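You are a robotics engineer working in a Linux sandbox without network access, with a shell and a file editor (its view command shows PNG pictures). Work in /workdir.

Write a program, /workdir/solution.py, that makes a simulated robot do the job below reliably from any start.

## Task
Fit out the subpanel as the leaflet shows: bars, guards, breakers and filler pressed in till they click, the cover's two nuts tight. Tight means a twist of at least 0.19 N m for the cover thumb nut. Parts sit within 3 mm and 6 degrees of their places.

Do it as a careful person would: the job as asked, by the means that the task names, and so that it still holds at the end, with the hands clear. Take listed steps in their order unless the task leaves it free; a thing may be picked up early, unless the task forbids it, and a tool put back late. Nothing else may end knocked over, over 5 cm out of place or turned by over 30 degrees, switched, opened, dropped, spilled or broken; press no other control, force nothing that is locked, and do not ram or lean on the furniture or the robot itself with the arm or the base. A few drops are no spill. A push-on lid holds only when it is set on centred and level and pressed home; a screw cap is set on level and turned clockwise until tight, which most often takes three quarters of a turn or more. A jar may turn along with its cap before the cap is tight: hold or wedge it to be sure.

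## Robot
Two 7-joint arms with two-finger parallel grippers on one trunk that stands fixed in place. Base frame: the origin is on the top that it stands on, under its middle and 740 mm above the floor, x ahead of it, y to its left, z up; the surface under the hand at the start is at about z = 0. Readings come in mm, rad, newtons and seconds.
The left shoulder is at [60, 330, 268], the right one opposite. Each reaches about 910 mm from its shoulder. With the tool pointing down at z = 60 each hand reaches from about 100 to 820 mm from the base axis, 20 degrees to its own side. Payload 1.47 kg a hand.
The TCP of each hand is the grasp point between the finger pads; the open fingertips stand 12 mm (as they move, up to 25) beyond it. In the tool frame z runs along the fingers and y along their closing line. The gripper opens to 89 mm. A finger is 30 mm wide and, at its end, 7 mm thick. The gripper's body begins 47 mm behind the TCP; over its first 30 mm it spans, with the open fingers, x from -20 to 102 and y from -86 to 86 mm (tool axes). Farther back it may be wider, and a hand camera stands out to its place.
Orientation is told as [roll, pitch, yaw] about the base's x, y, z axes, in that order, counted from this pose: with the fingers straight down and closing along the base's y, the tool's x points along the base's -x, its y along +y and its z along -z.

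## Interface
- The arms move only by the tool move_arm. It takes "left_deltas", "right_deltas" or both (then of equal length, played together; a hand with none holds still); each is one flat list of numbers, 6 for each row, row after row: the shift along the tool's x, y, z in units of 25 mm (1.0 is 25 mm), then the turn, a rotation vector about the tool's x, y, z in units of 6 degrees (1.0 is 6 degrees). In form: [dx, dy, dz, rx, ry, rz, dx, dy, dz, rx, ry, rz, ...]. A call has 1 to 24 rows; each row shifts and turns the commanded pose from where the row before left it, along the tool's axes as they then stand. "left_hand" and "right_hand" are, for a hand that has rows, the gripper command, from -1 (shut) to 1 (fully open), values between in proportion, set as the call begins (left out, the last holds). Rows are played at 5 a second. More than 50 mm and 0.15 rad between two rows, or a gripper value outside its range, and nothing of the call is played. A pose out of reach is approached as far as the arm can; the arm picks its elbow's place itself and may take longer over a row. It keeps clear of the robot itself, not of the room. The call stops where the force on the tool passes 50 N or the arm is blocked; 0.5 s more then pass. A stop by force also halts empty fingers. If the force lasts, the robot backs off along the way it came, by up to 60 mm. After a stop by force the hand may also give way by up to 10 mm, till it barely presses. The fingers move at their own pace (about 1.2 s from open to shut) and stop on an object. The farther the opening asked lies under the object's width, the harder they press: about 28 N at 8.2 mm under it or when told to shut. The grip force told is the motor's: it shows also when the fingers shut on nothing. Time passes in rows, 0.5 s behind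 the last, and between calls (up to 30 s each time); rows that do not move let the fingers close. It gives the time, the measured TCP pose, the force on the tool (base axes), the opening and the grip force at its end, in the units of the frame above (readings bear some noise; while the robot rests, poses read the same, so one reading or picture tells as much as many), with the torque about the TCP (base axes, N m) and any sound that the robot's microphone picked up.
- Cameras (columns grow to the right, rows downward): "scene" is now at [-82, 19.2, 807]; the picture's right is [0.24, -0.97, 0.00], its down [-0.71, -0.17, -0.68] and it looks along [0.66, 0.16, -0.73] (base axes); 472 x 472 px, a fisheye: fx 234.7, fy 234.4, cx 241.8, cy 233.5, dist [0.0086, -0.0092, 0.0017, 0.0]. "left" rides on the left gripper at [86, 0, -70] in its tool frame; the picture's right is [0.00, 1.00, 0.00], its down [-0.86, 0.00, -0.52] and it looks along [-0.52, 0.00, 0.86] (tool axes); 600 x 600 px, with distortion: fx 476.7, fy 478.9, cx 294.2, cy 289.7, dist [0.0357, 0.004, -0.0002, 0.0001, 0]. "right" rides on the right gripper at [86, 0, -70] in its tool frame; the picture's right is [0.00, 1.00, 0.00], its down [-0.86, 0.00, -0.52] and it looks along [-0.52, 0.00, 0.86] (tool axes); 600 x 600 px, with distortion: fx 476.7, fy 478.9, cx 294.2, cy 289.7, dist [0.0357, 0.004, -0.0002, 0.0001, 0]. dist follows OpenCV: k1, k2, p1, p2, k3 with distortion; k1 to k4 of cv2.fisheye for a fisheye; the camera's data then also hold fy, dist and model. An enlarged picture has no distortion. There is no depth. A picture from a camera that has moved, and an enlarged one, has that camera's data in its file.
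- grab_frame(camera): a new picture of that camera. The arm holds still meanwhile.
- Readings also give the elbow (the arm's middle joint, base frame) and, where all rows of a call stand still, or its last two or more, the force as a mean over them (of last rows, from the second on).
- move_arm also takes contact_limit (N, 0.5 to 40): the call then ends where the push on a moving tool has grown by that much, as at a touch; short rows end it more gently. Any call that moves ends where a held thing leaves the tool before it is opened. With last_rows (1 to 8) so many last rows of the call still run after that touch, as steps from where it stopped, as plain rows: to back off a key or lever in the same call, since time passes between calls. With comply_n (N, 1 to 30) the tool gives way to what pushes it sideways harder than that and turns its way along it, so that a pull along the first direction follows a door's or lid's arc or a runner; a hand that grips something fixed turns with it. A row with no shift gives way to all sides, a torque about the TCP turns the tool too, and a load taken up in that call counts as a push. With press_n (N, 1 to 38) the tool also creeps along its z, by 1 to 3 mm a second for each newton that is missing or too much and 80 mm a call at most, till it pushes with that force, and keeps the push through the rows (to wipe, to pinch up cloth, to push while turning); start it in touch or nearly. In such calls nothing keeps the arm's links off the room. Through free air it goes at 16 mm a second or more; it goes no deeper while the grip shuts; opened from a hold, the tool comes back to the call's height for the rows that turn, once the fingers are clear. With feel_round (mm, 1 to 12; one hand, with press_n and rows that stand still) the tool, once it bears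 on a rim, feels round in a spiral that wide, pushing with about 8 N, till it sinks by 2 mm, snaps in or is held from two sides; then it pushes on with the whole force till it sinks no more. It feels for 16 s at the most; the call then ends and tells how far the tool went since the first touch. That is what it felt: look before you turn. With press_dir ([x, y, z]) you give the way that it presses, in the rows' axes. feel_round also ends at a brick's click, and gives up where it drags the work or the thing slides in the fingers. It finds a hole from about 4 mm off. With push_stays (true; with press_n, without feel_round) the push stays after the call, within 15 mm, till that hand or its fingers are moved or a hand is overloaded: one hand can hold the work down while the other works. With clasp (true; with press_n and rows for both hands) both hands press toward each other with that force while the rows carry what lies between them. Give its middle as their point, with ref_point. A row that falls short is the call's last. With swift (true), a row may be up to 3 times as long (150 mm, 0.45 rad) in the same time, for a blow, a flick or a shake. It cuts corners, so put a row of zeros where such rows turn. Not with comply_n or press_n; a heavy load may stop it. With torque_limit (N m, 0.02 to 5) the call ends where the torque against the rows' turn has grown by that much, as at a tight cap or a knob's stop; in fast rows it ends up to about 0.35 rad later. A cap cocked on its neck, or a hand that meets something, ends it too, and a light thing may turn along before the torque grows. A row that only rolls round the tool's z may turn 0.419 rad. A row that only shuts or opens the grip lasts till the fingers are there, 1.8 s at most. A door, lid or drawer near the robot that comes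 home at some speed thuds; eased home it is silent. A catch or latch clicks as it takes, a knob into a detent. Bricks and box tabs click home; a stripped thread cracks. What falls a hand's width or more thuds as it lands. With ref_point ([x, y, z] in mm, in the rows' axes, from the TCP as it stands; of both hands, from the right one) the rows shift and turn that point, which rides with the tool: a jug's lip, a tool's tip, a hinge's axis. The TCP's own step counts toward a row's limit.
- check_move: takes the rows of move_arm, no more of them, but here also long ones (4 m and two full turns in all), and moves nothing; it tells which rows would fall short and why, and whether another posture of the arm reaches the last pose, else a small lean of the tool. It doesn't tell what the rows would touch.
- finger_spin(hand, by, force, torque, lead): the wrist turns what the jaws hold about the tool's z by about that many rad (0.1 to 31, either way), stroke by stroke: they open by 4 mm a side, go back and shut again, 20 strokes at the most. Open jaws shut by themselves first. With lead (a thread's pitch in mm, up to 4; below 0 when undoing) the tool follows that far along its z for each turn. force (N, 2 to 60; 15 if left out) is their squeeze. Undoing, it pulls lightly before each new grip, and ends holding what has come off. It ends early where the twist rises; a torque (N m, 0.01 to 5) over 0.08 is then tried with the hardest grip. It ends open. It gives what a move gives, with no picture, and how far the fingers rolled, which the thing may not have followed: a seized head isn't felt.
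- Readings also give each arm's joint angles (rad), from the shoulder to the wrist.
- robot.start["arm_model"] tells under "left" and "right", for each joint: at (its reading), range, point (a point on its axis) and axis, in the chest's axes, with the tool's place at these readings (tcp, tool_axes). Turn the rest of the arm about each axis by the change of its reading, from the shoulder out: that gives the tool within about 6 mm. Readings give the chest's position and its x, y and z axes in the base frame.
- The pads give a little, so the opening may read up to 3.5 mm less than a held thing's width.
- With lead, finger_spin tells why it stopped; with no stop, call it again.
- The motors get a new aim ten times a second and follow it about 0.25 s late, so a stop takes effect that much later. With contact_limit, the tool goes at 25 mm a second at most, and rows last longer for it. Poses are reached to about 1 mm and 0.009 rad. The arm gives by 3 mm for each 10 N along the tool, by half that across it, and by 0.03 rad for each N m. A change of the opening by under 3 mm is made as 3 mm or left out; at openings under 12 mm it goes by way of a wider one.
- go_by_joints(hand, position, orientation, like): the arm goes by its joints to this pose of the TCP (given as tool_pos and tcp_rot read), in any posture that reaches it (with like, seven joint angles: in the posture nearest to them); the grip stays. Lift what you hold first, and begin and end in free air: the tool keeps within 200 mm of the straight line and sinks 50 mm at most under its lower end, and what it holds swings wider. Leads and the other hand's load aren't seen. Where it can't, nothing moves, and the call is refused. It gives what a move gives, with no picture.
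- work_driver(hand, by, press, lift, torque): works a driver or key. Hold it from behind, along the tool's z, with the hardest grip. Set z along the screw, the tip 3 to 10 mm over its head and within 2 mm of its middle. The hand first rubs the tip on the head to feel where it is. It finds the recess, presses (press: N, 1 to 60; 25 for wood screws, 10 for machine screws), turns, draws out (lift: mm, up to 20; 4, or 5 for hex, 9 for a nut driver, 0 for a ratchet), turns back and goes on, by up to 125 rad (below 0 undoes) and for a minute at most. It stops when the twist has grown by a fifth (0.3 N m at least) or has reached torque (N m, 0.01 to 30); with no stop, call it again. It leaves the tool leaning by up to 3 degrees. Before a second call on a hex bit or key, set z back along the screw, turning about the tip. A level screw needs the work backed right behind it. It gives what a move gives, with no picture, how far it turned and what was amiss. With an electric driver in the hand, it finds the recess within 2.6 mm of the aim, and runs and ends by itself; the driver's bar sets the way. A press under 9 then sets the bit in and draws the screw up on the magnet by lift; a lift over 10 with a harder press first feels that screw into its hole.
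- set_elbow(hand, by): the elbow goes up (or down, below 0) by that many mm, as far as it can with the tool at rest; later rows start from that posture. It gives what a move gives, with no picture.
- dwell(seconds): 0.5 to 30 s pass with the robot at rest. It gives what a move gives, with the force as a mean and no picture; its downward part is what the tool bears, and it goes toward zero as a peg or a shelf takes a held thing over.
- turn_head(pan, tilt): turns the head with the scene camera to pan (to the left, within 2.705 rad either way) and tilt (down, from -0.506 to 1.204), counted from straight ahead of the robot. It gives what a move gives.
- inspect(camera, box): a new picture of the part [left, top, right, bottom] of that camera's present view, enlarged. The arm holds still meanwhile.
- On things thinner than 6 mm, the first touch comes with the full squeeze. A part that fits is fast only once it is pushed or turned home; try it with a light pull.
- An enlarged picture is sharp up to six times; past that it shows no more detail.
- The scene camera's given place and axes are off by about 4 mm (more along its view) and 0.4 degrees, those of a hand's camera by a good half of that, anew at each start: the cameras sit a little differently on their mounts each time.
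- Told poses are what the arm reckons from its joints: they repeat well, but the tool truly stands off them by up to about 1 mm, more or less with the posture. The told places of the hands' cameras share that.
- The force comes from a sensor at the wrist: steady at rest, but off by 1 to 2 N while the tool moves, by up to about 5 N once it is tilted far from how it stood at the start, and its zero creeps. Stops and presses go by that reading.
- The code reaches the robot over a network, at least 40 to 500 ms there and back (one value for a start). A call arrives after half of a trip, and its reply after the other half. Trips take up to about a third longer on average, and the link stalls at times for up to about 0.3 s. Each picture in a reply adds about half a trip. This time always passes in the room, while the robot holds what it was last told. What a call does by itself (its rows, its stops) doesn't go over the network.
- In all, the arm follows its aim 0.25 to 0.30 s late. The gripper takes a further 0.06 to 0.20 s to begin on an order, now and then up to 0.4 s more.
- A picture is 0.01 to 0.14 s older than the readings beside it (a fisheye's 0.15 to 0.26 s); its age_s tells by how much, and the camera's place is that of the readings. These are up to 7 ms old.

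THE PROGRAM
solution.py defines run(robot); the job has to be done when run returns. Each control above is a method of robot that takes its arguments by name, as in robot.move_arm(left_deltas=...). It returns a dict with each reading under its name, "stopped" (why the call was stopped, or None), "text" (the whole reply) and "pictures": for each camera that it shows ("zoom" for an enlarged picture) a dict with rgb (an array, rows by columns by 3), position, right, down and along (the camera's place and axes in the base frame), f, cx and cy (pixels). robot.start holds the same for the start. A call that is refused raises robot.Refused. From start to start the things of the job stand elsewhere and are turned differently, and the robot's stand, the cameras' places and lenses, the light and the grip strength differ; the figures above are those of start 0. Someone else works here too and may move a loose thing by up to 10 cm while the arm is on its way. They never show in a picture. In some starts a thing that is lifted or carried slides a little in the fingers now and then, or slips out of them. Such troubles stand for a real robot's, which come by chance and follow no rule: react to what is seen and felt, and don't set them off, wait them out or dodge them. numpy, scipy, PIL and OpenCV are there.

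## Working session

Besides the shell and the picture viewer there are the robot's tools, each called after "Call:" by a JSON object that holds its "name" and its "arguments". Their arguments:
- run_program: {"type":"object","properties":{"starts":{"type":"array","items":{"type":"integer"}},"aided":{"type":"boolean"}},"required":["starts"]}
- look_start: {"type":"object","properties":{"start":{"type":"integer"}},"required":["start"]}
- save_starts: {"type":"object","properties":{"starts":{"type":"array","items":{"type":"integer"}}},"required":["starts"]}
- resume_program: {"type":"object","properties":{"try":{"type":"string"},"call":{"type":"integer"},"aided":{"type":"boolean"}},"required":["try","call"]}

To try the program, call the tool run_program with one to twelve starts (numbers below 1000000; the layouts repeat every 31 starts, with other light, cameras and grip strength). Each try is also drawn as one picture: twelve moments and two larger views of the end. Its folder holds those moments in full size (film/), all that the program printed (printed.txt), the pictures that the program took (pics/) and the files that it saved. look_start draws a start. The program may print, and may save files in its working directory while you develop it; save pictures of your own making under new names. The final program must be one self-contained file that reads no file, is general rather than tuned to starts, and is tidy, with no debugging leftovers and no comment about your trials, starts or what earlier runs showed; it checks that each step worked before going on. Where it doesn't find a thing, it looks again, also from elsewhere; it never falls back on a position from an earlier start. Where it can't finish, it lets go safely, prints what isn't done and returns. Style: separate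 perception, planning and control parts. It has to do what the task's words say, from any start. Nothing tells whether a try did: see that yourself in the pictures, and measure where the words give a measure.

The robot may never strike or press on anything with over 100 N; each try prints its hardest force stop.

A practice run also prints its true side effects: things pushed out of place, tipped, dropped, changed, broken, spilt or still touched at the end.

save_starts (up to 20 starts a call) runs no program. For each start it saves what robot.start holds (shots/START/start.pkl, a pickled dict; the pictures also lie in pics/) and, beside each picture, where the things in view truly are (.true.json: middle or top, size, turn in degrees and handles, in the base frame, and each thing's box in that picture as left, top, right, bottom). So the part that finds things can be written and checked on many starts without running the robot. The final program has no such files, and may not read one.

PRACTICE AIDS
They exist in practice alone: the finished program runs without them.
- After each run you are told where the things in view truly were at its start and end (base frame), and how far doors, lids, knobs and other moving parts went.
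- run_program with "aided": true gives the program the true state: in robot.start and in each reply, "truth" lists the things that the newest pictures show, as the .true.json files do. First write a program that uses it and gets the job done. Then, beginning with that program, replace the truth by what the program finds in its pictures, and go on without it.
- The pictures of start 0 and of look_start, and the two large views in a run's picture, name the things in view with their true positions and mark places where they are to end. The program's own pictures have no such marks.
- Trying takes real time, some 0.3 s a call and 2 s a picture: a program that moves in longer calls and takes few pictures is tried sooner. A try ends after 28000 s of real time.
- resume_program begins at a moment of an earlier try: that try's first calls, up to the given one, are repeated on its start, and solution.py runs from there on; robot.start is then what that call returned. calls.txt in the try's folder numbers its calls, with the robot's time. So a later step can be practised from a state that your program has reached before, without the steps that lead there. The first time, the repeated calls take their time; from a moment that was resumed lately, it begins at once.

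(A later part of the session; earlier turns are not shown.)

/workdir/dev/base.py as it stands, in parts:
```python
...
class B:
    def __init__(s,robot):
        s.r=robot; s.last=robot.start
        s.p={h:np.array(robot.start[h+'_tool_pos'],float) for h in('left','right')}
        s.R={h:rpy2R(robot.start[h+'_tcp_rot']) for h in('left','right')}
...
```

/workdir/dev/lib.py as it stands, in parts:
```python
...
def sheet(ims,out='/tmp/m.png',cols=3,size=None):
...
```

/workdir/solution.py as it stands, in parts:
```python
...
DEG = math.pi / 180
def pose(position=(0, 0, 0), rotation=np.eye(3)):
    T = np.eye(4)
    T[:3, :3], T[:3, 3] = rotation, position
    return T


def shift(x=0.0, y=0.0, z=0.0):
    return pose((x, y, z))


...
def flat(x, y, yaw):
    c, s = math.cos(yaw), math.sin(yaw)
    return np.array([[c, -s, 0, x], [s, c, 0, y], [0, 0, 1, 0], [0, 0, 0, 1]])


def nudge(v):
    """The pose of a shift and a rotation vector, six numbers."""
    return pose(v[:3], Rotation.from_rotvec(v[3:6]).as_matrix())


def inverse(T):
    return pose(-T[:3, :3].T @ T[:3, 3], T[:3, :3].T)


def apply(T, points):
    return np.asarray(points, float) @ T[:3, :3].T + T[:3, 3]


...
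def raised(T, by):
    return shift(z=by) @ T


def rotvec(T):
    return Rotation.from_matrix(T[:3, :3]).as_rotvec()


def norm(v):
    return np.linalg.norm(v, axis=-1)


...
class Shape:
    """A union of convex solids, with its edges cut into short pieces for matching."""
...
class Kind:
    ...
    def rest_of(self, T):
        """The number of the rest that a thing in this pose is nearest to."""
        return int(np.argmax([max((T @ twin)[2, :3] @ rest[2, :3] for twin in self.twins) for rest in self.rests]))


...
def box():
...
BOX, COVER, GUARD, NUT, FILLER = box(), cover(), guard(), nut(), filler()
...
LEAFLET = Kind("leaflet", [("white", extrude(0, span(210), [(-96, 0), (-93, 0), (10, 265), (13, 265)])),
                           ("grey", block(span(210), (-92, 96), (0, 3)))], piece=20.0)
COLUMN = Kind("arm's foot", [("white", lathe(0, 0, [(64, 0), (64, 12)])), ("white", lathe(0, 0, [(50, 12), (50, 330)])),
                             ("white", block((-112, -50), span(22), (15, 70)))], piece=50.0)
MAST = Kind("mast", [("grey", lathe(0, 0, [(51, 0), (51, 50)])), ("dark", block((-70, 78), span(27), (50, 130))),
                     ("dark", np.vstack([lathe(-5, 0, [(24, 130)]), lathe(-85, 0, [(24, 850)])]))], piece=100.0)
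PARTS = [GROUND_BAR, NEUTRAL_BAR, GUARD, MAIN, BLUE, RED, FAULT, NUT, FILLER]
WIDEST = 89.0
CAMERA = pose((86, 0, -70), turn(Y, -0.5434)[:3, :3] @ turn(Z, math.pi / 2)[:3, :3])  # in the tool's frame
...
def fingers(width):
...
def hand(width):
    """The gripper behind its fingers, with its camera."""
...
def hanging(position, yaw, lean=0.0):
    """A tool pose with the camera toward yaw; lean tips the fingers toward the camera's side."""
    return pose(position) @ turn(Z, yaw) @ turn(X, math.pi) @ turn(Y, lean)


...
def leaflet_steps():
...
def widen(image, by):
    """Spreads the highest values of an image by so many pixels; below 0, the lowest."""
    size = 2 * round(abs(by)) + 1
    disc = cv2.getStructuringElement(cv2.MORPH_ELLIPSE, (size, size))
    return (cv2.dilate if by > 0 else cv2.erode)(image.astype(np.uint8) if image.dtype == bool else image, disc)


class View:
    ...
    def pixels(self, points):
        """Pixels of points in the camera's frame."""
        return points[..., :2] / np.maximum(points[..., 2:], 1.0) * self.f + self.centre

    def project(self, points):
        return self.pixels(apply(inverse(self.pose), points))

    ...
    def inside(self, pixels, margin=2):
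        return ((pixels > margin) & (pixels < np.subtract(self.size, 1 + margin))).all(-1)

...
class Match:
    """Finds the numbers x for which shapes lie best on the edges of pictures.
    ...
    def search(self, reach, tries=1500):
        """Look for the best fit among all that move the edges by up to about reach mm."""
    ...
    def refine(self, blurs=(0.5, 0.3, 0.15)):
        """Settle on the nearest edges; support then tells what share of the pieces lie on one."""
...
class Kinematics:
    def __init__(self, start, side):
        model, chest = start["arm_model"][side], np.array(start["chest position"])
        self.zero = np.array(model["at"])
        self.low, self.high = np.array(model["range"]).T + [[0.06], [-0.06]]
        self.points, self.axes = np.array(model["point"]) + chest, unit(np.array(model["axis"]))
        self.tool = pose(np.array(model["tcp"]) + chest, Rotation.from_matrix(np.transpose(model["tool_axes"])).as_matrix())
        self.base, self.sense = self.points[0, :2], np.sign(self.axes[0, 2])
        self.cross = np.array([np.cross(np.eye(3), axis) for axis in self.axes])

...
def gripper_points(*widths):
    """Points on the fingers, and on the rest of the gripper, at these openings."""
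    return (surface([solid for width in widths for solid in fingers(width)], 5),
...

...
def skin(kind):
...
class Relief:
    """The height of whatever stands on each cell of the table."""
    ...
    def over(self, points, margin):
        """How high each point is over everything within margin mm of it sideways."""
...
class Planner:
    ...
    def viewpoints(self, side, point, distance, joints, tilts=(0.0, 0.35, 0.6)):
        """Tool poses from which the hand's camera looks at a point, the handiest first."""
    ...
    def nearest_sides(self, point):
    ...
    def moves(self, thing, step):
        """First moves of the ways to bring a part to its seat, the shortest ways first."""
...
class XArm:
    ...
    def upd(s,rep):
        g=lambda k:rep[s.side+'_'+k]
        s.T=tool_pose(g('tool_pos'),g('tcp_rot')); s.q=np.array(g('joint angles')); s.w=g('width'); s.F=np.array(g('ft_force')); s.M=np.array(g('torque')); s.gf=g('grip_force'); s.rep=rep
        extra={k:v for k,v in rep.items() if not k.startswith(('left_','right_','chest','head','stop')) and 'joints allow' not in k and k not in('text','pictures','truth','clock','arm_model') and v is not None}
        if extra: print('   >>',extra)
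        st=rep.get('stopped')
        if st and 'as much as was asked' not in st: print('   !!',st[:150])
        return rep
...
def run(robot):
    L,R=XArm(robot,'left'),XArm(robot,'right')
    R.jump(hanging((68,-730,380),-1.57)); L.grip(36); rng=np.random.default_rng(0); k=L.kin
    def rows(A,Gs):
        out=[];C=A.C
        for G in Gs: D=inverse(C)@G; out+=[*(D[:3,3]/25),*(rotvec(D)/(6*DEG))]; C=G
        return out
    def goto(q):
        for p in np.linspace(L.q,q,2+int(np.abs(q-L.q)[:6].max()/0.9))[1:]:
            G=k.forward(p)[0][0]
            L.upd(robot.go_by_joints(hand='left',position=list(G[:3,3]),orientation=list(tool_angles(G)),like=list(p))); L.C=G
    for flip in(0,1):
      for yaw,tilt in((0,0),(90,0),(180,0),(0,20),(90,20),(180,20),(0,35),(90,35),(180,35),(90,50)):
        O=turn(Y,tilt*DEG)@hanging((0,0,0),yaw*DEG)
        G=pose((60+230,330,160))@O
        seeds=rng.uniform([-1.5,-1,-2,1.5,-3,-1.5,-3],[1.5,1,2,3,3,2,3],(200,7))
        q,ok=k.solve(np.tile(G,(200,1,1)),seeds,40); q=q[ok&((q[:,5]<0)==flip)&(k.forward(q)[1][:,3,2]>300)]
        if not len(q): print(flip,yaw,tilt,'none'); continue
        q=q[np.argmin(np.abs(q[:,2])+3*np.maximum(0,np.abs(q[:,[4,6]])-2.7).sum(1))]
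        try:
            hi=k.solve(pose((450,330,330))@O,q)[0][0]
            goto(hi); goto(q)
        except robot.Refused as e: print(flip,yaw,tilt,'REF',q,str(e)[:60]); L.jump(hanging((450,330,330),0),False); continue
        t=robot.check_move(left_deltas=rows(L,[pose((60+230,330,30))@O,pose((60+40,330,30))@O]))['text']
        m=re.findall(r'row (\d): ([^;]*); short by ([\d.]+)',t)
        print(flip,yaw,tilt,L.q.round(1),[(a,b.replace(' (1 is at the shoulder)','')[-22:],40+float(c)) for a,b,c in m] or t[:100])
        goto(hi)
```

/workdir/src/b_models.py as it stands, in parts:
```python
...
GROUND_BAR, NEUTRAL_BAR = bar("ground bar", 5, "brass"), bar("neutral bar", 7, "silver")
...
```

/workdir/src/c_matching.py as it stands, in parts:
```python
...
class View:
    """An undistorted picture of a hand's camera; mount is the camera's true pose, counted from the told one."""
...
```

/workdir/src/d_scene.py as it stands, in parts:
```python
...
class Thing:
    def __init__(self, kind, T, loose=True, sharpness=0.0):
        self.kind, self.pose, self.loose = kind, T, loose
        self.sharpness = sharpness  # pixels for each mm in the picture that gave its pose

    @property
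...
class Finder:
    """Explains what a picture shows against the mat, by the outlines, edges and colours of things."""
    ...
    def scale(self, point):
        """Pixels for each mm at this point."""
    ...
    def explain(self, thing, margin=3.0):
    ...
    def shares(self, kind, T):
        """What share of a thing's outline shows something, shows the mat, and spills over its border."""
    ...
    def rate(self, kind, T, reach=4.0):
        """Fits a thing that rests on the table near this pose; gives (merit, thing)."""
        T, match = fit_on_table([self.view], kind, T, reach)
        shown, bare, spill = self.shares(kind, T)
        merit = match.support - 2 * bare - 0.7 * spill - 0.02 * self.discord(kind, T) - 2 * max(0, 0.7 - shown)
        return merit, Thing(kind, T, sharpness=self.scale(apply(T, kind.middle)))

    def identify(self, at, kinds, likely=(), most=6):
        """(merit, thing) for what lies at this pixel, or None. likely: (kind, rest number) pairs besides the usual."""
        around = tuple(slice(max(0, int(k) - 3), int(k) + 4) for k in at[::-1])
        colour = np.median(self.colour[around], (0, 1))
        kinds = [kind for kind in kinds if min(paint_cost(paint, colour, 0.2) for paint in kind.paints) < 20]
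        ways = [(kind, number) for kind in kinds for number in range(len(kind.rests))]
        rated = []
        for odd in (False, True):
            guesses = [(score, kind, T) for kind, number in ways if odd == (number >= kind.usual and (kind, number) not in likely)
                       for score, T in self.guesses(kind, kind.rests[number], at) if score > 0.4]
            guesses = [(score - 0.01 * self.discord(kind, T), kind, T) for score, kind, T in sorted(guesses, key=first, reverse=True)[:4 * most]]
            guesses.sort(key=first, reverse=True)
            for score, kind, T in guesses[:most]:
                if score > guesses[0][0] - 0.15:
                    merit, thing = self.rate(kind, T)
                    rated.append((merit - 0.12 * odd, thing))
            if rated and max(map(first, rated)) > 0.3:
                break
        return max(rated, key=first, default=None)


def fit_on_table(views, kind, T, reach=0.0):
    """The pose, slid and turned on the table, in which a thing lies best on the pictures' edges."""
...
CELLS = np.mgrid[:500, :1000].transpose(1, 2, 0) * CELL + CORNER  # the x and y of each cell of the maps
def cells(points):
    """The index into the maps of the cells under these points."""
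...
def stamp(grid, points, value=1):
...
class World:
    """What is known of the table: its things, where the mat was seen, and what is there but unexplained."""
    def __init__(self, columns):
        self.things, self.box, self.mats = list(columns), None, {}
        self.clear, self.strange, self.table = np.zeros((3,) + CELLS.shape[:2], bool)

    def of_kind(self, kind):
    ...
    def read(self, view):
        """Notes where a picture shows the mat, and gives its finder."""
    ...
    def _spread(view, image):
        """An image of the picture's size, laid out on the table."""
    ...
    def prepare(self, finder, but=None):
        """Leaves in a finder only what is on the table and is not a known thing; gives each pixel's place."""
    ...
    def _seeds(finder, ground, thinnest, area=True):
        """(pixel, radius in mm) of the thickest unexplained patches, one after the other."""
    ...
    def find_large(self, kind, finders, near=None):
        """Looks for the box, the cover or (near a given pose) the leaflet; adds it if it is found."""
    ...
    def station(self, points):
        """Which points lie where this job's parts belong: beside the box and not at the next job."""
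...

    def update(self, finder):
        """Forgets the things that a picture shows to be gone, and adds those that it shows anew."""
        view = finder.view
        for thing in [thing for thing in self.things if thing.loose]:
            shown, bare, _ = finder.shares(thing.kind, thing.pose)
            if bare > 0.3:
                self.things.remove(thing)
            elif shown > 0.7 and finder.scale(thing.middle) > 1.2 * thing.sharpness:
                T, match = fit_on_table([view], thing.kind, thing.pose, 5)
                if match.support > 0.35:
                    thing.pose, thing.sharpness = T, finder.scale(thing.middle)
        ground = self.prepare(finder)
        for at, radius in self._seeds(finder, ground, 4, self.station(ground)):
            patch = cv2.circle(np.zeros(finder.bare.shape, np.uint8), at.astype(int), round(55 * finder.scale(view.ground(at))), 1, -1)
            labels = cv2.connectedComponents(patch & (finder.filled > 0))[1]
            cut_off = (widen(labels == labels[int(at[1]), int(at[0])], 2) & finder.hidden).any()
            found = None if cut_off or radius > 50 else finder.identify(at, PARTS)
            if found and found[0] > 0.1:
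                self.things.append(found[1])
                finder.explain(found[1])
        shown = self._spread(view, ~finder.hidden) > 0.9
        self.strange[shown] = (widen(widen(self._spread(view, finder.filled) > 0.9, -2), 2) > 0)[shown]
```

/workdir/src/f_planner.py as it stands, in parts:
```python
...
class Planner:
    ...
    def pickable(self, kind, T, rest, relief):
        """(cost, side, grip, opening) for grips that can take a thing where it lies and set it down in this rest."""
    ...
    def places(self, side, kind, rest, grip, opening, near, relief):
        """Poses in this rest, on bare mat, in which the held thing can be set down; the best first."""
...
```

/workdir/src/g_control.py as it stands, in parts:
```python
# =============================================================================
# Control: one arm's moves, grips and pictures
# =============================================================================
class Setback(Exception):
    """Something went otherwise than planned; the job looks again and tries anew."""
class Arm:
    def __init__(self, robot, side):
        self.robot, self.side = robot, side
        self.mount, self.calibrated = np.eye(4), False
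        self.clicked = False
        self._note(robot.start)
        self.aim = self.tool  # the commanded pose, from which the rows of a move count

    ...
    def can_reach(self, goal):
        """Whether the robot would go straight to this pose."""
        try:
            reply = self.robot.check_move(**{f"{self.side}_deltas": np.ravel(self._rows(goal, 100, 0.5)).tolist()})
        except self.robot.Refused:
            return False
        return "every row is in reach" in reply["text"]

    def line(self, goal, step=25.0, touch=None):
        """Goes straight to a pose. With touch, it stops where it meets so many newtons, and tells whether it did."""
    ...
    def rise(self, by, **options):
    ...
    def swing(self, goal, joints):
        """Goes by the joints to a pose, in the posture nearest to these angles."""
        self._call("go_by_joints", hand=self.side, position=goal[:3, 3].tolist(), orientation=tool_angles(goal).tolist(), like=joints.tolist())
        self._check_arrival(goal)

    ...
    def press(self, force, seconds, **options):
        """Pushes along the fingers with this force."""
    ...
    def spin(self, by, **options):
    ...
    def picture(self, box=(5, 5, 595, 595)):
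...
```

```bash
cd /workdir; python3 - <<'E'
p='src/d_scene.py'; s=open(p).read()
a=s.index('    def update(self, finder):')
s=s[:a]+'''    def update(self, finder, closer=None):
        """Forgets the things that a picture shows to be gone; closer(point) gives an enlarged view of what is new."""
        view, inland = finder.view, widen(self.table, -8) > 0
        for thing in [thing for thing in self.things if thing.loose]:
            shown, bare, _ = finder.shares(thing.kind, thing.pose)
            if bare > 0.3:
                self.things.remove(thing)
            elif shown + bare > 0.85 and finder.scale(thing.middle) > 0.9:
                T, match = fit_on_table([view], thing.kind, thing.pose, 5)
                if match.support > 0.3:
                    thing.pose = T
                elif bare > 0.08:
                    self.things.remove(thing)
        ground = self.prepare(finder)
        for at, radius in self._seeds(finder, ground, 4, self.station(ground) & inland[cells(ground)]) if closer else ():
            point = view.ground(at, 10)
            near = self.enlarged(closer(point)) if radius < 45 else None
            found = near and near.identify(near.view.project(point), PARTS)
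            if found and found[0] > 0.15:
                self.things.append(found[1])
                finder.explain(found[1])
        shown = self._spread(view, ~finder.hidden) > 0.9
        self.strange[shown] = (widen(widen(self._spread(view, finder.filled) > 0.9, -2), 2) > 0)[shown]
        self.strange &= inland

    def enlarged(self, view, but=None):
        finder = Finder(view, self.mats[view.camera])
        self.prepare(finder, but)
        return finder

    def unexplored(self, visited):
        """The middle of the place that is most likely to hold a part not yet found, or None."""
        covered = np.zeros(self.clear.shape, np.uint8)
        for thing in self.things:
            stamp(covered, apply(thing.pose, thing.kind.shape.corners))
        spots = np.dstack([CELLS, np.zeros(CELLS.shape[:2])])
        todo = (widen(self.table, -8) > 0) & self.station(spots) & (widen(covered, 3) == 0)
        for spot in visited:
            todo &= norm(spots - spot) > 70
        for mask in (self.strange & todo, ~self.clear & todo):
            mask = widen(mask, -3)
            if mask.any():
                return spots[np.unravel_index((cv2.blur(mask.astype(np.float32), (90, 90)) * mask).argmax(), mask.shape)]
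        return None


def calibrate(views, things):
    """Corrects the box's pose and finds a camera's mount, from pictures of the box and the things in it."""
    centre = things[0].pose

    def moved(x):
        return centre @ flat(*x[:3]) @ inverse(centre)
    match = Match([(view, thing.kind.shape, lambda x, view=view, T=thing.pose: inverse(view.told @ nudge(x[3:])) @ moved(x) @ T)
                   for view in views for thing in things], (5, 5, 0.02, 2, 2, 3, 0.004, 0.004, 0.004))
    match.search(12).search(3).refine((0.8, 0.5, 0.3, 0.3))
    return moved(match.x), nudge(match.x[3:]), match


def fit_in_hand(view, kind, held, reach):
    """The pose in the tool's frame of a thing that may have slid and turned between the pads."""
    back, pads = inverse(view.pose) @ view.tool, shift(z=15)

    def slid(x):
        return pads @ nudge(x) @ inverse(pads) @ held
    match = Match([(view, kind.shape, lambda x: back @ slid(x))], np.multiply((1, 0.15, 1, 0.006, 0.03, 0.006), reach / 2))
    return slid(match.search(reach).refine().x), match


def fit_box(view, things, about):
    """The shift by which the box and the things in it stand off their poses, as seen near a point."""
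    back, about = inverse(view.pose), pose(about)

    def moved(x):
        return about @ nudge(x) @ inverse(about)
    match = Match([(view, thing.kind.shape, lambda x, T=thing.pose: back @ moved(x) @ T) for thing in things],
                  (1.0, 1.0, 0.7, 0.003, 0.003, 0.004))
    return moved(match.search(3).refine().x), match
'''
s=s.replace('''    def __init__(self, kind, T, loose=True, sharpness=0.0):
        self.kind, self.pose, self.loose = kind, T, loose
        self.sharpness = sharpness  # pixels for each mm in the picture that gave its pose
''','''    def __init__(self, kind, T, loose=True):
        self.kind, self.pose, self.loose = kind, T, loose
''')
s=s.replace("Thing(kind, T, sharpness=self.scale(apply(T, kind.middle)))","Thing(kind, T)")
s=s.replace('''        self.things, self.box, self.mats = list(columns), None, {}
''','''        self.things, self.box, self.mats = list(columns), None, {}
        self.fitted = []  # the things that sit in the box
''')
open(p,'w').write(s)
E
cat >> src/g_control.py <<'E'


class Body:
    """Both arms, moved one at a time along planned routes."""

    def __init__(self, robot, planner):
        self.planner, self.arms = planner, {side: Arm(robot, side) for side in planner.arms}
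        self.load = None  # a thing in the working hand, with its pose in the tool's frame

    def parking(self, side):
        base = self.planner.arms[side].base
        return hanging((base[0], base[1] + math.copysign(400, base[1]), 380), math.copysign(math.pi / 2, base[1]))

    def park(self, arm):
        if norm(arm.tool[:3, 3] - self.parking(arm.side)[:3, 3]) > 30:
            self.travel(arm, self.parking(arm.side))

    def use(self, side):
        """This arm, with the other out of its way."""
        for arm in self.arms.values():
            if arm.side != side:
                self.park(arm)
        return self.arms[side]

    def travel(self, arm, goal):
        """Brings the tool to a free place straight over a pose that it can reach from there."""
        load = self.load and apply(self.load.pose, skin(self.load.kind))
        route = self.planner.route(arm.side, arm.aim, arm.joints, goal, arm.width, load)
        try:
            if route is None:
                raise Setback("there is no route")
            if route.lift[2, 3] > arm.aim[2, 3]:
                arm.line(route.lift)
            for waypoint in route.waypoints:
                arm.swing(*waypoint)
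            if arm.aim[2, 3] > goal[2, 3] + 1 and not arm.can_reach(goal):
                raise Setback("a pose is out of reach")
        except Setback:
            if not arm.stopped:
                self.planner.refused.append((arm.side, goal))
            raise
E
cat > src/h_scout.py <<'E'

# =============================================================================
# Looking: where to point the cameras, and when
# =============================================================================


@functools.cache
def finger_shape(width):
    return Shape(fingers(width) + hand(width)[:2], piece=100.0)


class Scout:
    def __init__(self, body):
        self.body, self.planner, self.world = body, body.planner, body.planner.world

    def view(self, arm, *box):
        """A picture, with all that is known to hide things in it."""
        view, load = arm.picture(*box), self.body.load
        view.blockers = [(finger_shape(round(arm.width)), view.tool)] + [(t.kind.shape, t.pose) for t in self.world.things if not t.loose]
        if load:
            view.blockers.append((load.kind.shape, view.tool @ load.pose))
        return view

    def closer(self, arm, view, point, reach=80.0):
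        """An enlarged picture of what lies within reach of a point."""
        half = np.clip(reach * view.f / apply(inverse(view.pose), point)[2], 50, 295)
        middle = np.clip(view.project(point), half + 2, 598 - half)
        return self.view(arm, (*(middle - half), *(middle + half)))

    def aim(self, point, distance, sides=None, choose=lambda tools: tools, **options):
        """Points a hand's camera at a spot, and gives that arm."""
        for side in sides or self.planner.nearest_sides(point):
            for tool in choose(self.planner.viewpoints(side, point, distance, self.body.arms[side].joints, **options))[:3]:
                try:
                    arm = self.body.use(side)
                    self.body.travel(arm, tool)
                    if arm.aim[2, 3] > tool[2, 3] + 1:
                        arm.line(tool)
                    if arm.width < WIDEST - 5:
                        arm.grip(WIDEST)
                    return arm
                except Setback:
                    continue
        raise Setback("no camera gets a view of the place")

    def sweep(self):
        """Finders for pictures from high over the whole table."""
        for arm in self.body.arms.values():
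            arm.rise(max(0, 420 - arm.aim[2, 3]))
        finders = []
        for side, headings in (("right", (35, -10)), ("left", (-75, -25, 25, 65, 105))):
            arm = self.body.use(side)
            for angle in np.multiply(headings, DEG):
                tool = hanging((0, 0, 0), angle, 0.5434)
                eye = apply(flat(*self.planner.arms[side].base, angle), (400, 0, 540))
                try:
                    self.body.travel(arm, pose(eye - (tool @ CAMERA)[:3, 3]) @ tool)
                    finders.append(self.world.read(self.view(arm)))
                except Setback:
                    continue
        return finders

    def survey(self):
        """Finds the box, the leaflet and the cover, and notes where else something stands."""
        world, finders = self.world, self.sweep()
        world.box = world.find_large(BOX, finders)
        if not world.box:
            raise Setback("the subpanel isn't in sight")
        world.find_large(LEAFLET, finders, world.box.pose @ shift(y=300))
        world.find_large(COVER, finders)
        for finder in finders:
            world.update(finder)

    def calibrate(self, side):
        """Measures how a hand's camera sits on its mount, by the box as seen from several sides."""
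        arm, world, views = self.body.arms[side], self.world, []
        if arm.calibrated:
            return

        def most_different(tools):
            return sorted(tools, key=lambda tool: -min((norm(rotvec(inverse(view.tool) @ tool)) for view in views), default=0))
        for tilt in (0.0, 0.5, 0.2, 0.55):
            try:
                self.aim(apply(world.box.pose, (0, 0, 30)), 340, [side], most_different, tilts=(tilt,))
                views.append(self.view(arm))
            except Setback:
                continue
        if len(views) < 2:
            raise Setback("the box can't be seen from enough sides")
        change, mount, match = calibrate(views, [world.box] + world.fitted)
        if match.support < 0.2:
            raise Setback("the box doesn't look as expected")
        if not any(other.calibrated for other in self.body.arms.values()):
            world.box.pose = change @ world.box.pose
        arm.mount, arm.calibrated = mount, True

    def look(self, point, distance=330.0):
        """Brings what is known round a spot up to date; gives the arm and its picture."""
        sides = [side for side in self.planner.nearest_sides(point) if self.planner.viewpoints(side, point, distance, np.zeros(7))]
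        if not sides:
            raise Setback("no camera gets a view of the place")
        self.calibrate(sides[0])
        arm = self.aim(point, distance, sides)
        view = self.view(arm)
        self.world.update(self.world.read(view), functools.partial(self.closer, arm, view))
        return arm, view

    def explore(self, enough):
        """Looks where parts may lie, till enough() is true."""
        visited = []
        while not enough() and len(visited) < 25:
            spot = self.world.unexplored(visited)
            if spot is None:
                break
            visited.append(spot)
            try:
                self.look(spot, 380)
            except Setback:
                continue
        return enough()

    def examine(self, thing):
        """A close look at a thing; gives it, or a like thing that lies near, with its exact pose."""
        world, kind = self.world, thing.kind
        arm, view = self.look(thing.middle, 480 if kind is COVER else 300)
        if kind is COVER and not world.of_kind(COVER):
            world.find_large(COVER, [world.read(view)])
        thing = min(world.of_kind(kind), key=lambda other: norm(other.middle - thing.middle), default=None)
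        if thing is None or not view.inside(view.project(thing.middle), 40):
            raise Setback(f"the {kind.name} isn't where it was")
        if kind is not COVER:
            finder = world.enlarged(self.closer(arm, view, thing.middle, kind.radius + 20), thing)
            found = finder.identify(finder.view.project(thing.middle), PARTS, [(kind, kind.rest_of(thing.pose))])
            merit, seen = max([finder.rate(kind, thing.pose)] + [(found[0] - 0.02, found[1])] * bool(found), key=first)
            thing.kind, thing.pose = seen.kind, seen.pose
            if merit < 0.1:
                world.things.remove(thing)
            if merit < 0.1 or seen.kind is not kind:
                raise Setback(f"what was taken for the {kind.name} is something else")
        return thing
E
cat > src/i_job.py <<'E'

# =============================================================================
# The job: fetch each part, turn it upright where need be, and fit it
# =============================================================================


class Job:
    def __init__(self, robot):
        feet = [Thing(COLUMN, shift(*model["point"][0][:2]), False) for model in map(robot.start["arm_model"].get, ("left", "right"))]
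        self.world = World(feet + [Thing(MAST, shift(), False)])
        self.planner = Planner(robot.start, self.world)
        self.body = Body(robot, self.planner)
        self.scout = Scout(self.body)
        self.todo = leaflet_steps()

    def run(self):
        self.scout.survey()
        self.scout.calibrate("left")
        wanted = Counter(step.kind for step in self.todo if step.kind is not COVER)
        self.scout.explore(lambda: all(len(self.world.of_kind(kind)) >= count for kind, count in wanted.items()))
        self.work()

    def work(self):
        while self.todo and self.do(self.todo[0]):
            self.todo.pop(0)
        for arm in self.body.arms.values():
            self.body.park(arm)
        for step in self.todo:
            print(f"Not done: {step.name}")

    def do(self, step):
        for _ in range(10):
            try:
                if self.advance(step):
                    return True
            except Setback as setback:
                print(f"{step.name}: {setback}")
                if self.body.load:
                    return False
        return False

    def advance(self, step):
        """Makes one move with the step's part; tells whether it now sits in its place."""
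        kind = step.kind
        if not self.scout.explore(lambda: self.world.of_kind(kind)):
            raise Setback("the part isn't in sight")
        thing = min(self.world.of_kind(kind), key=lambda t: norm(t.middle - self.world.box.middle) + 1000 * (kind.rest_of(t.pose) > 0))
        thing = self.scout.examine(thing)
        move = next(self.planner.moves(thing, step), None)
        if move is None:
            raise Setback("there is no way to take the part")
        self.scout.calibrate(move.side)
        arm = self.body.use(move.side)
        self.pick(arm, thing, move)
        if move.final:
            self.seat(arm, step, move)
        else:
            self.set_down(arm, move)
        return move.final

    def pick(self, arm, thing, move):
        kind, grip = thing.kind, move.grip
        self.body.travel(arm, thing.pose @ grip.tool)
        arm.grip(move.opening)
        tips = apply(thing.pose @ grip.tool, gripper_points(move.opening)[0])
        height = apply(thing.pose, kind.shape.corners)[:, 2].max() + 10 - tips[:, 2].min()
        arm.line(raised(thing.pose @ grip.tool, height))
        T, match = fit_on_table([self.scout.view(arm)], kind, thing.pose, 4)
        if match.support < 0.3:
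            raise Setback("the part has moved")
        thing.pose = T
        arm.line(raised(T @ grip.tool, height))
        if arm.line(T @ grip.tool, 5, touch=8):
            arm.rise(height)
            raise Setback("the fingers met something")
        arm.grip(max(0, grip.width - 12))
        if not -4.5 < arm.width - grip.width < 2.5:
            arm.grip(move.opening)
            arm.rise(height)
            raise Setback("the fingers didn't shut on the part")
        self.world.things.remove(thing)
        self.body.load = Thing(kind, inverse(grip.tool))

    def hover(self, arm, goal):
        """Brings the load just over all that is near its goal, and sees how it sits in the fingers."""
        load = self.body.load
        self.body.travel(arm, goal @ inverse(load.pose))
        height = max(12, 7 - Relief(self.world).over(apply(goal, skin(load.kind)), 6).min())
        arm.line(raised(goal @ inverse(load.pose), height))
        view = self.scout.view(arm)
        load.pose, match = fit_in_hand(view, load.kind, load.pose, 6)
        return view, height

    def let_go(self, arm, opening, T, loose):
        thing, self.body.load = Thing(self.body.load.kind, T, loose), None
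        arm.grip(opening)
        self.world.things.append(thing)
        return thing

    def set_down(self, arm, move):
        _, height = self.hover(arm, move.goal)
        tool = move.goal @ inverse(self.body.load.pose)
        arm.line(raised(tool, 6))
        arm.line(raised(tool, -3), 1.5, touch=3)
        self.let_go(arm, move.opening, move.goal, True)
        arm.rise(15, step=5)

    def seat(self, arm, step, move):
        world, load = self.world, self.body.load
        view, height = self.hover(arm, move.goal)
        change, match = fit_box(view, [world.box] + world.fitted, move.goal[:3, 3])
        tool = change @ move.goal @ inverse(load.pose)
        arm.line(raised(tool, height))
        arm.clicked = False
        arm.line(raised(tool, -3), 3, touch=4)
        self.fasten(arm, step, tool)
        world.fitted.append(self.let_go(arm, move.grip.width + 6, world.box.pose @ step.seat, False))
        arm.rise(height, step=8)

    def fasten(self, arm, step, tool):
        if step.kind is NUT:
            arm.spin(25, force=15, torque=0.25, lead=1.0)
        elif step.kind is not COVER:
            for force in (20, 38):
                arm.press(force, 2)
                if arm.clicked:
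                    break


def run(robot):
    Job(robot).run()
E
cat > dev/hook.py <<'E'

# ---------------- development hooks (never in the final file)
import pickle,time,base64,zlib,os
np.set_printoptions(precision=2,suppress=True,linewidth=200)
_log=open('log.txt','w'); _G=dict(n=0,clock=0,truth={},t0=time.time(),job=None)
def LOG(*a): print(f"[{_G['n']} {_G['clock']:.0f}s {time.time()-_G['t0']:.0f}]",*a,file=_log,flush=True)
def SAY(*a): LOG(*a); _print(*a)
_print=print
def print(*a,**k):
    if 'file' not in k: LOG('PRINT',*a)
    _print(*a,**k)
def six(T): return np.append(T[:3,3],rotvec(T)/DEG)
class Spy:
    def __init__(s,r): s._r=r; s.start=r.start; s.Refused=r.Refused
    def __getattr__(s,name):
        f=getattr(s._r,name)
        def g(**k):
            _G['n']+=1
            try: rep=f(**k)
            except s._r.Refused as e: LOG('  REFUSED',name,str(e)[:150]); raise
            _G['clock']=rep.get('clock',_G['clock'])
            t=rep.get('truth')
            if t: _G['truth']=t['things'] if isinstance(t,dict) else t
            side=k.get('hand') or ('left' if 'left_deltas' in k else 'right')
            if name=='check_move':
                if 'every row' not in rep['text']: LOG('  check',rep['text'][:200].replace('\n',' '))
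            elif name!='inspect':
                extra={a:v for a,v in rep.items() if not a.startswith(('left_','right_','chest','head','stop')) and 'joints allow' not in a and a not in('text','pictures','truth','clock','arm_model') and v is not None}
                opts={a:v for a,v in k.items() if not a.endswith('deltas') and a not in('hand','position','orientation','like')}
                if opts or extra or rep['stopped']:
                    LOG('  ',name,side[0],{a:round(v,2) if isinstance(v,float) else v for a,v in opts.items()},'p',np.array(rep[side+'_tool_pos']),'F',np.array(rep[side+'_ft_force']),'M',np.array(rep[side+'_torque']),'w',rep[side+'_width'],extra or '',(rep['stopped'] or '')[:90])
            return rep
        return g
def draw_match(tag,match):
    views=list({id(t[0]):t[0] for t in match.terms}.values())
    for j,v in enumerate(views):
        im=cv2.resize((255*(v.rgb/255.)**0.65).astype('uint8'),None,fx=1.5,fy=1.5,interpolation=cv2.INTER_CUBIC)
        for (view,sh,place),e,fit in zip(match.terms,match.edges,getattr(match,'fits',[])):
            if view is not v: continue
            T=place(match.x); i=e.index
            a=(v.pixels(apply(T,sh.middle[i]-0.4*sh.half[i]))+.5)*1.5-.5; b=(v.pixels(apply(T,sh.middle[i]+0.4*sh.half[i]))+.5)*1.5-.5
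            for p,q,f in zip(a,b,fit): cv2.line(im,tuple((p*16).astype(int)),tuple((q*16).astype(int)),(0,255,255) if f>0.4 else (255,60,200),1,cv2.LINE_AA,4)
        cv2.imwrite(f"o{_G['n']:04d}_{tag}{j or ''}.jpg",im[...,::-1],[1,80])
def keep(tag,view,**k):
    pickle.dump(dict(png=cv2.imencode('.png',view.rgb)[1],f=view.f,centre=view.centre,told=view.told,pose=view.pose,camera=view.camera,
        things=[(t.kind.name,t.pose,t.loose) for t in _G['job'].world.things],width=_G['job'].body.arms[view.camera].width,truth=_G['truth'],**k),open(f"k{_G['n']:04d}_{tag}.pkl",'wb'))
def wrapf(name,after,owner=None):
    f=getattr(owner,name) if owner else globals()[name]
    def g(*a,**k):
        r=f(*a,**k); after(r,*a,**k); return r
    if owner: setattr(owner,name,g)
    else: globals()[name]=g
def _hand(r,view,kind,held,reach):
    LOG(' in hand',kind.name,six(shift(z=-15)@r[0]@inverse(held)@shift(z=15)),'sup %.2f seen %.0f'%(r[1].support,r[1].seen),r[1].doubt[:3]); draw_match('hand',r[1]); keep('hand',view,kind=kind.name,held=held)
wrapf('fit_in_hand',_hand)
def _box(r,view,things,about): LOG(' box fit',r[1].x*[1,1,1,1e3,1e3,1e3],'sup %.2f seen %.0f'%(r[1].support,r[1].seen)); draw_match('box',r[1])
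wrapf('fit_box',_box)
def _cal(r,views,things): LOG(' calib',r[2].x*[1,1,1e3,1,1,1,1e3,1e3,1e3],'sup %.2f'%r[2].support,len(views),r[2].doubt[:6]); draw_match('cal',r[2])
wrapf('calibrate',_cal)
def _tab(r,views,kind,T,reach=0):
    import sys
    if sys._getframe(2).f_code.co_name=='pick':
        LOG(' pregrasp',kind.name,r[1].x*[1,1,1/DEG],'sup %.2f seen %.0f'%(r[1].support,r[1].seen)); draw_match('pre',r[1]); keep('pre',views[0],kind=kind.name,T=T)
wrapf('fit_on_table',_tab)
def _id(r,finder,at,kinds,*a,**k):
    LOG(' identify',r and '%.2f %s rest %d'%(r[0],r[1].kind.name,r[1].kind.rest_of(r[1].pose)),finder.view.ground(at,10)[:2]); keep('id',finder.view,at=at,mat=finder.mat,found=r and (r[0],r[1].kind.name,r[1].pose))
wrapf('identify',_id,Finder)
def _ex(r,s,thing):
    near=min(_G['truth'],key=lambda o:norm(np.array(o['centre'])-r.middle),default=None)
    LOG(' examined',r.kind.name,'rest',r.kind.rest_of(r.pose),r.middle,near and (near['name'],near['centre'],near['tilt']))
wrapf('examine',_ex,Scout)
def _lean(T): return math.degrees(math.atan2(T[2,0],-T[2,2]))
_pick=Job.pick
def pick(s,arm,thing,m):
    LOG('MOVE',thing.kind.name,m.side,'final' if m.final else 'rest %d'%thing.kind.rest_of(m.goal),'lean %.0f>%.0f w %.0f/%.0f'%(_lean(thing.pose@m.grip.tool),_lean(m.goal@m.grip.tool),m.grip.width,m.opening),'to',m.goal[:3,3]); _pick(s,arm,thing,m)
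Job.pick=pick
KINDS={k.name:k for k in PARTS+[BOX,COVER,LEAFLET,COLUMN,MAST]}
def state(job,robot):
    w=job.world
    return dict(things=[(t.kind.name,t.pose,t.loose,t in w.fitted) for t in w.things],maps=[np.packbits(m) for m in(w.clear,w.strange,w.table)],mats=w.mats,todo=len(job.todo),refused=job.planner.refused,
        arms={k:(a.mount,a.calibrated,a.aim) for k,a in job.body.arms.items()},start={k:v for k,v in robot.start.items() if k in('arm_model','chest position')},n=_G['n'])
def restore(job,d):
    w=job.world; w.things[:]=[Thing(KINDS[n],T,l) for n,T,l,_ in d['things']]; w.fitted=[t for t,e in zip(w.things,d['things']) if e[3]]; w.box=[t for t in w.things if t.kind is BOX][0]
    w.clear,w.strange,w.table=[np.unpackbits(m).reshape(w.clear.shape)>0 for m in d['maps']]; w.mats=d['mats']; job.todo=job.todo[len(job.todo)-d['todo']:]; job.planner.refused=d['refused']
    if hasattr(job,'body'):
        for k,a in job.body.arms.items(): a.mount,a.calibrated,a.aim=d['arms'][k]
_adv=Job.advance
def advance(s,step):
    LOG('STEP',step.name); pickle.dump(state(s,_G['robot']),open(f"s{_G['n']:04d}.pkl",'wb')); return _adv(s,step)
Job.advance=advance
RESUME=None
def run(robot):
    d=RESUME and pickle.loads(zlib.decompress(base64.b64decode(RESUME)))
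    robot=_G['robot']=Spy(robot)
    if d: robot.start={**robot.start,**d['start']}; _G['n']=d['n']
    job=_G['job']=Job(robot)
    try:
        if d: restore(job,d); job.work()
        else: job.run()
    finally:
        LOG('END'); _print('left',len(job.todo),'calls',_G['n'],'clock',_G['clock'],'real %.0f'%(time.time()-_G['t0']))
E
cat > dev/build.py <<'E'
"""build.py [final | dev [state.pkl] [extra.py]]"""
import sys,glob,zlib,base64,ast
s=''.join(open(f).read() for f in sorted(glob.glob('/workdir/src/*.py')))
if sys.argv[1]!='final':
    s+=open('/workdir/dev/hook.py').read()
    for a in sys.argv[2:]:
        s+='\nRESUME=%r\n'%base64.b64encode(zlib.compress(open(a,'rb').read())).decode() if a.endswith('.pkl') else open(a).read()
ast.parse(s); open('/workdir/solution.py','w').write(s)
E
python3 dev/build.py dev && python3 -m pyflakes solution.py 2>&1 | head; python3 -c "
import os; os.chdir('/tmp'); exec(open('/workdir/solution.py').read())"
```

```text
python3.13: No module named pyflakes
```

Call:
{"name": "run_program", "arguments": {"starts": [3], "aided": true}}

```text
start 3: the program ran to its end; ended at 419 s after 103 calls; force stops 0; side effects: none; picture: runs/016_start3/film.png
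truly, at the start (base frame, mm): subpanel cover middle [287.0, -370.0, 11.0], turned -168.0 degrees; neutral bar middle [334.0, 186.0, 7.0], turned -69.0 degrees; ground bar middle [476.0, 26.0, 7.0], turned -124.0 degrees; lug guard middle [183.0, 19.0, 10.0], turned 153.0 degrees; lug guard middle [487.0, 386.0, 10.0], turned 178.0 degrees; main breaker middle [466.0, 164.0, 25.0], turned -29.0 degrees; blue-handled breaker middle [444.0, 282.0, 12.0], turned -156.0 degrees; red-handled breaker middle [308.0, 407.0, 12.0], turned 15.0 degrees; red-handled breaker middle [470.0, -89.0, 12.0], turned 97.0 degrees; blue-handled breaker middle [39.0, 200.0, 12.0], turned 161.0 degrees; ground fault breaker middle [627.0, 287.0, 12.0], turned 167.0 degrees; filler plate middle [144.0, 121.0, 9.0], turned 64.0 degrees; subpanel leaflet middle [634.0, -20.0, 133.0], turned -90.0 degrees
truly, at the end (base frame, mm): subpanel cover middle [287.0, -370.0, 11.0], turned -168.0 degrees; neutral bar middle [334.0, 186.0, 7.0], turned -69.0 degrees; ground bar middle [476.0, 26.0, 7.0], turned -124.0 degrees; lug guard middle [183.0, 19.0, 10.0], turned 153.0 degrees; lug guard middle [487.0, 386.0, 10.0], turned 178.0 degrees; main breaker middle [466.0, 164.0, 25.0], turned -29.0 degrees; blue-handled breaker middle [444.0, 282.0, 12.0], turned -156.0 degrees; red-handled breaker middle [308.0, 407.0, 12.0], turned 15.0 degrees; red-handled breaker middle [470.0, -89.0, 12.0], turned 97.0 degrees; blue-handled breaker middle [39.0, 200.0, 12.0], turned 161.0 degrees; ground fault breaker middle [627.0, 287.0, 12.0], turned 167.0 degrees; filler plate middle [144.0, 121.0, 9.0], turned 64.0 degrees; air fill valve middle [238.0, -650.0, 21.0], turned -90.0 degrees; valve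 dust cap middle [238.0, -580.0, 8.0], turned -90.0 degrees; pipe stopper middle [320.0, -660.0, 26.0], turned -90.0 degrees; water manifold middle [277.0, -890.0, 42.0], turned -90.0 degrees
ground bar: there is no way to take the part
ground bar: there is no way to take the part
ground bar: there is no way to take the part
ground bar: there is no way to take the part
ground bar: there is no way to take the part
ground bar: there is no way to take the part
ground bar: there is no way to take the part
ground bar: there is no way to take the part
ground bar: there is no way to take the part
ground bar: there is no way to take the part
Not done: ground bar
Not done: neutral bar
Not done: left guard
Not done: right guard
Not done: main breaker
Not done: blue breaker in bay 3
Not done: blue breaker in bay 6
Not done: red breaker in bay 4
Not done: red breaker in bay 5
Not done: ground fault breaker
Not done: cover
Not done: far nut
Not done: near nut
Not done: filler
left 14 calls 103 clock 418.4 real 1135
```

```bash
cd /workdir; cut -c1-200 runs/016_start3/log.txt | head -70; ls runs/016_start3 | head -50
```

```text
[37 88s 219]  calib [ 0.7   1.1   3.95 -0.89  1.66 -4.41  1.4   2.79 -2.6 ] sup 0.65 4 [0.02 0.01 0.   0.28 0.18 0.05]
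[40 98s 248]  identify 0.48 ground fault breaker rest 1 [634.7 286.1]
[41 98s 262]  identify 0.61 main breaker rest 1 [461.47 161.97]
[42 98s 276]  identify 0.67 blue breaker rest 1 [451.88 283.63]
[43 98s 288]  identify 0.51 red breaker rest 1 [315.66 405.67]
[44 98s 301]  identify 0.64 guard rest 0 [486.05 389.82]
[45 98s 312]  identify 0.43 nut rest 0 [248.58 310.75]
[46 98s 325]  identify 0.52 neutral bar rest 1 [338.01 171.96]
[47 98s 338]  identify 0.69 ground bar rest 1 [482.23  34.03]
[50 139s 365]  identify 0.60 red breaker rest 1 [461.97 -86.27]
[52 152s 392]   REFUSED go_by_joints it found no way there; nothing moved
[61 170s 438]  identify 0.76 blue breaker rest 1 [ 40.85 193.56]
[62 170s 451]  identify 0.62 guard rest 0 [182.38  20.53]
[63 170s 462]  identify 0.34 nut rest 0 [190.08 283.07]
[64 170s 475]  identify 0.51 filler rest 0 [132.74 124.76]
[64 170s 475] STEP ground bar
[73 206s 536]  identify -0.01 neutral bar rest 2 [475.47  26.34]
[73 206s 536]  examined ground bar rest 1 [475.77  26.33   6.5 ] ('ground bar', [476.0, 26.0, 7.0], 90)
[73 206s 547] PRINT ground bar: there is no way to take the part
[73 206s 547] STEP ground bar
[76 227s 595]  identify -0.03 neutral bar rest 2 [475.73  26.19]
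[76 227s 595]  examined ground bar rest 1 [475.89  26.34   6.5 ] ('ground bar', [476.0, 26.0, 7.0], 90)
[76 227s 603] PRINT ground bar: there is no way to take the part
[76 227s 603] STEP ground bar
[79 247s 651]  identify -0.01 neutral bar rest 2 [475.95  26.03]
[79 247s 651]  examined ground bar rest 1 [476.08  26.12   6.5 ] ('ground bar', [476.0, 26.0, 7.0], 90)
[79 247s 661] PRINT ground bar: there is no way to take the part
[79 247s 661] STEP ground bar
[82 267s 707]  identify -0.02 neutral bar rest 2 [475.85  25.95]
[82 267s 707]  examined ground bar rest 1 [476.06  26.1    6.5 ] ('ground bar', [476.0, 26.0, 7.0], 90)
[82 267s 715] PRINT ground bar: there is no way to take the part
[82 267s 715] STEP ground bar
[85 285s 759]  identify -0.01 neutral bar rest 2 [475.85  25.96]
[85 285s 759]  examined ground bar rest 1 [476.06  26.1    6.5 ] ('ground bar', [476.0, 26.0, 7.0], 90)
[85 285s 767] PRINT ground bar: there is no way to take the part
[85 285s 767] STEP ground bar
[88 302s 812]  identify -0.01 neutral bar rest 2 [475.86  25.98]
[88 302s 812]  examined ground bar rest 1 [476.04  26.08   6.5 ] ('ground bar', [476.0, 26.0, 7.0], 90)
[88 302s 822] PRINT ground bar: there is no way to take the part
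[88 302s 822] STEP ground bar
[91 324s 874]  identify -0.00 neutral bar rest 2 [475.85  25.98]
[91 324s 874]  examined ground bar rest 1 [476.07  26.12   6.5 ] ('ground bar', [476.0, 26.0, 7.0], 90)
[91 324s 885] PRINT ground bar: there is no way to take the part
[91 324s 885] STEP ground bar
[94 348s 944]  identify 0.00 neutral bar rest 2 [475.86  25.98]
[94 348s 944]  examined ground bar rest 1 [476.04  26.08   6.5 ] ('ground bar', [476.0, 26.0, 7.0], 90)
[94 348s 954] PRINT ground bar: there is no way to take the part
[94 348s 954] STEP ground bar
[97 370s 1011]  identify -0.01 neutral bar rest 2 [475.86  25.97]
[97 370s 1011]  examined ground bar rest 1 [476.05  26.09   6.5 ] ('ground bar', [476.0, 26.0, 7.0], 90)
[97 370s 1022] PRINT ground bar: there is no way to take the part
[97 370s 1022] STEP ground bar
[100 394s 1080]  identify -0.02 neutral bar rest 2 [475.86  25.95]
[100 394s 1080]  examined ground bar rest 1 [476.05  26.1    6.5 ] ('ground bar', [476.0, 26.0, 7.0], 90)
[100 394s 1090] PRINT ground bar: there is no way to take the part
[103 418s 1135] PRINT Not done: ground bar
[103 418s 1135] PRINT Not done: neutral bar
[103 418s 1135] PRINT Not done: left guard
[103 418s 1135] PRINT Not done: right guard
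[103 418s 1135] PRINT Not done: main breaker
[103 418s 1135] PRINT Not done: blue breaker in bay 3
[103 418s 1135] PRINT Not done: blue breaker in bay 6
[103 418s 1135] PRINT Not done: red breaker in bay 4
[103 418s 1135] PRINT Not done: red breaker in bay 5
[103 418s 1135] PRINT Not done: ground fault breaker
[103 418s 1135] PRINT Not done: cover
[103 418s 1135] PRINT Not done: far nut
[103 418s 1135] PRINT Not done: near nut
[103 418s 1135] PRINT Not done: filler
[103 418s 1135] END
calls.txt
film
film.png
k0040_id.pkl
k0041_id.pkl
k0042_id.pkl
k0043_id.pkl
k0044_id.pkl
k0045_id.pkl
k0046_id.pkl
k0047_id.pkl
k0050_id.pkl
k0061_id.pkl
k0062_id.pkl
k0063_id.pkl
k0064_id.pkl
k0073_id.pkl
k0076_id.pkl
k0079_id.pkl
k0082_id.pkl
k0085_id.pkl
k0088_id.pkl
k0091_id.pkl
k0094_id.pkl
k0097_id.pkl
k0100_id.pkl
log.txt
o0037_cal.jpg
o0037_cal1.jpg
o0037_cal2.jpg
o0037_cal3.jpg
pics
printed.txt
s0064.pkl
s0073.pkl
s0076.pkl
s0079.pkl
s0082.pkl
s0085.pkl
s0088.pkl
s0091.pkl
s0094.pkl
s0097.pkl
solution.py
```

```bash
cd /workdir; cat >> dev/lib.py <<'E'
KINDS={k.name:k for k in PARTS+[BOX,COVER,LEAFLET,COLUMN,MAST]}
def load_state(path):
    d=pickle.load(open(path,'rb')); w=World([Thing(KINDS[n],T,l) for n,T,l,_ in d['things']]); w.fitted=[t for t,e in zip(w.things,d['things']) if e[3]]; w.box=[t for t in w.things if t.kind is BOX][0]
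    w.clear,w.strange,w.table=[np.unpackbits(m).reshape(w.clear.shape)>0 for m in d['maps']]; w.mats=d['mats']
    P=Planner(d['start'],w); P.refused=d['refused']; return w,P,leaflet_steps()[-d['todo']:],d
def draw_world(w):
    im=np.zeros(w.clear.shape+(3,),np.uint8); im[w.table]=(70,70,70); im[w.clear]=(60,120,60); im[w.strange]=(255,0,0)
    for th in w.things:
        for so in th.kind.shape.solids: stamp(im,apply(th.pose,so),(255,255,0) if th.loose else (150,150,255))
    return im[::-1,::-1].copy()
def load_view(path):
    d=pickle.load(open(path,'rb')); T=d['told']
    v=View(dict(rgb=cv2.imdecode(d['png'],1),f=d['f'],cx=d['centre'][0],cy=d['centre'][1],right=T[:3,0],down=T[:3,1],along=T[:3,2],position=T[:3,3]),d['camera'],inverse(T)@d['pose'])
    v.blockers=[(finger_shape(round(d['width'])),v.tool)]+[(KINDS[n].shape,T) for n,T,l in d['things'] if not l]
    return v,d
def lean(T): return math.degrees(math.atan2(T[2,0],-T[2,2]))
E
cat > /tmp/v.py <<'E'
import sys; sys.path.insert(0,'/workdir/dev')
from lib import *
w,P,steps,d=load_state('/workdir/runs/016_start3/s0073.pkl')
th=w.of_kind(GROUND_BAR)[0]; rel=Relief(w,th)
for n,rest in enumerate(th.kind.rests):
    t0=time.time(); o=P.pickable(th.kind,th.pose,rest,rel)
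    print(n,len(o),[(round(c,2),s,round(lean(th.pose@g.tool)),round(lean(rest@g.tool)),g.width) for c,s,g,_ in o[:8]],time.time()-t0)
    for c,s,g,op in o[:3]:
        pl=list(itertools.islice(P.places(s,th.kind,rest,g,op,th.middle,rel),5)); print('    ',[p[:2,3] for p in pl])
a=draw_world(w)[:, 200:800]
b=cv2.imread('/workdir/runs/016_start3/o0037_cal1.jpg')[...,::-1]
sheet([a,b],size=900)
E
python3 /tmp/v.py; head -30 runs/016_start3/calls.txt | cut -c1-150
```

```text
0 0 [] 0.08800435066223145
1 28 [(np.float64(0.47), 'left', 0, 0, 16.0), (np.float64(0.57), 'left', 7, 7, 16.0), (np.float64(0.71), 'left', -7, -7, 16.0), (np.float64(0.81), 'left', 0, 0, 16.0), (np.float64(0.85), 'left', 7, 7, 16.0), (np.float64(0.85), 'left', 15, 15, 16.0), (np.float64(1.05), 'left', 22, 22, 16.0), (np.float64(1.28), 'left', 7, 7, 72.0)] 0.629981279373169
     [array([143.84, -86.19]), array([143.55, -84.  ]), array([143.84, -81.81]), array([144.68, -79.78]), array([146.02, -78.02])]
     [array([152.  , -75.55]), array([149.81, -75.84]), array([146.02, -78.02]), array([157.98, -89.98]), array([147.78, -76.68])]
     [array([143.84, -86.19]), array([143.55, -84.  ]), array([143.84, -81.81]), array([154.19, -75.84]), array([152.  , -75.55])]
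2 0 [] 0.03440546989440918
3 0 [] 0.020801305770874023
1 1.5 s move_arm
2 3.0 s move_arm
3 5.3 s go_by_joints
4 7.2 s go_by_joints
5 9.0 s go_by_joints
6 10.8 s go_by_joints
7 13.7 s go_by_joints
8 16.2 s go_by_joints
9 16.5 s inspect
10 19.4 s go_by_joints
11 19.7 s inspect
12 22.3 s go_by_joints
13 24.1 s go_by_joints
14 26.6 s go_by_joints
15 29.1 s go_by_joints
16 30.9 s go_by_joints
17 32.7 s go_by_joints
18 33.0 s inspect
19 35.8 s go_by_joints
20 36.0 s inspect
21 39.7 s go_by_joints
22 40.0 s inspect
23 42.8 s go_by_joints
24 43.1 s inspect
25 45.7 s go_by_joints
26 46.0 s inspect
27 62.7 s go_by_joints
28 64.7 s go_by_joints
29 66.8 s go_by_joints
30 67.0 s inspect
```

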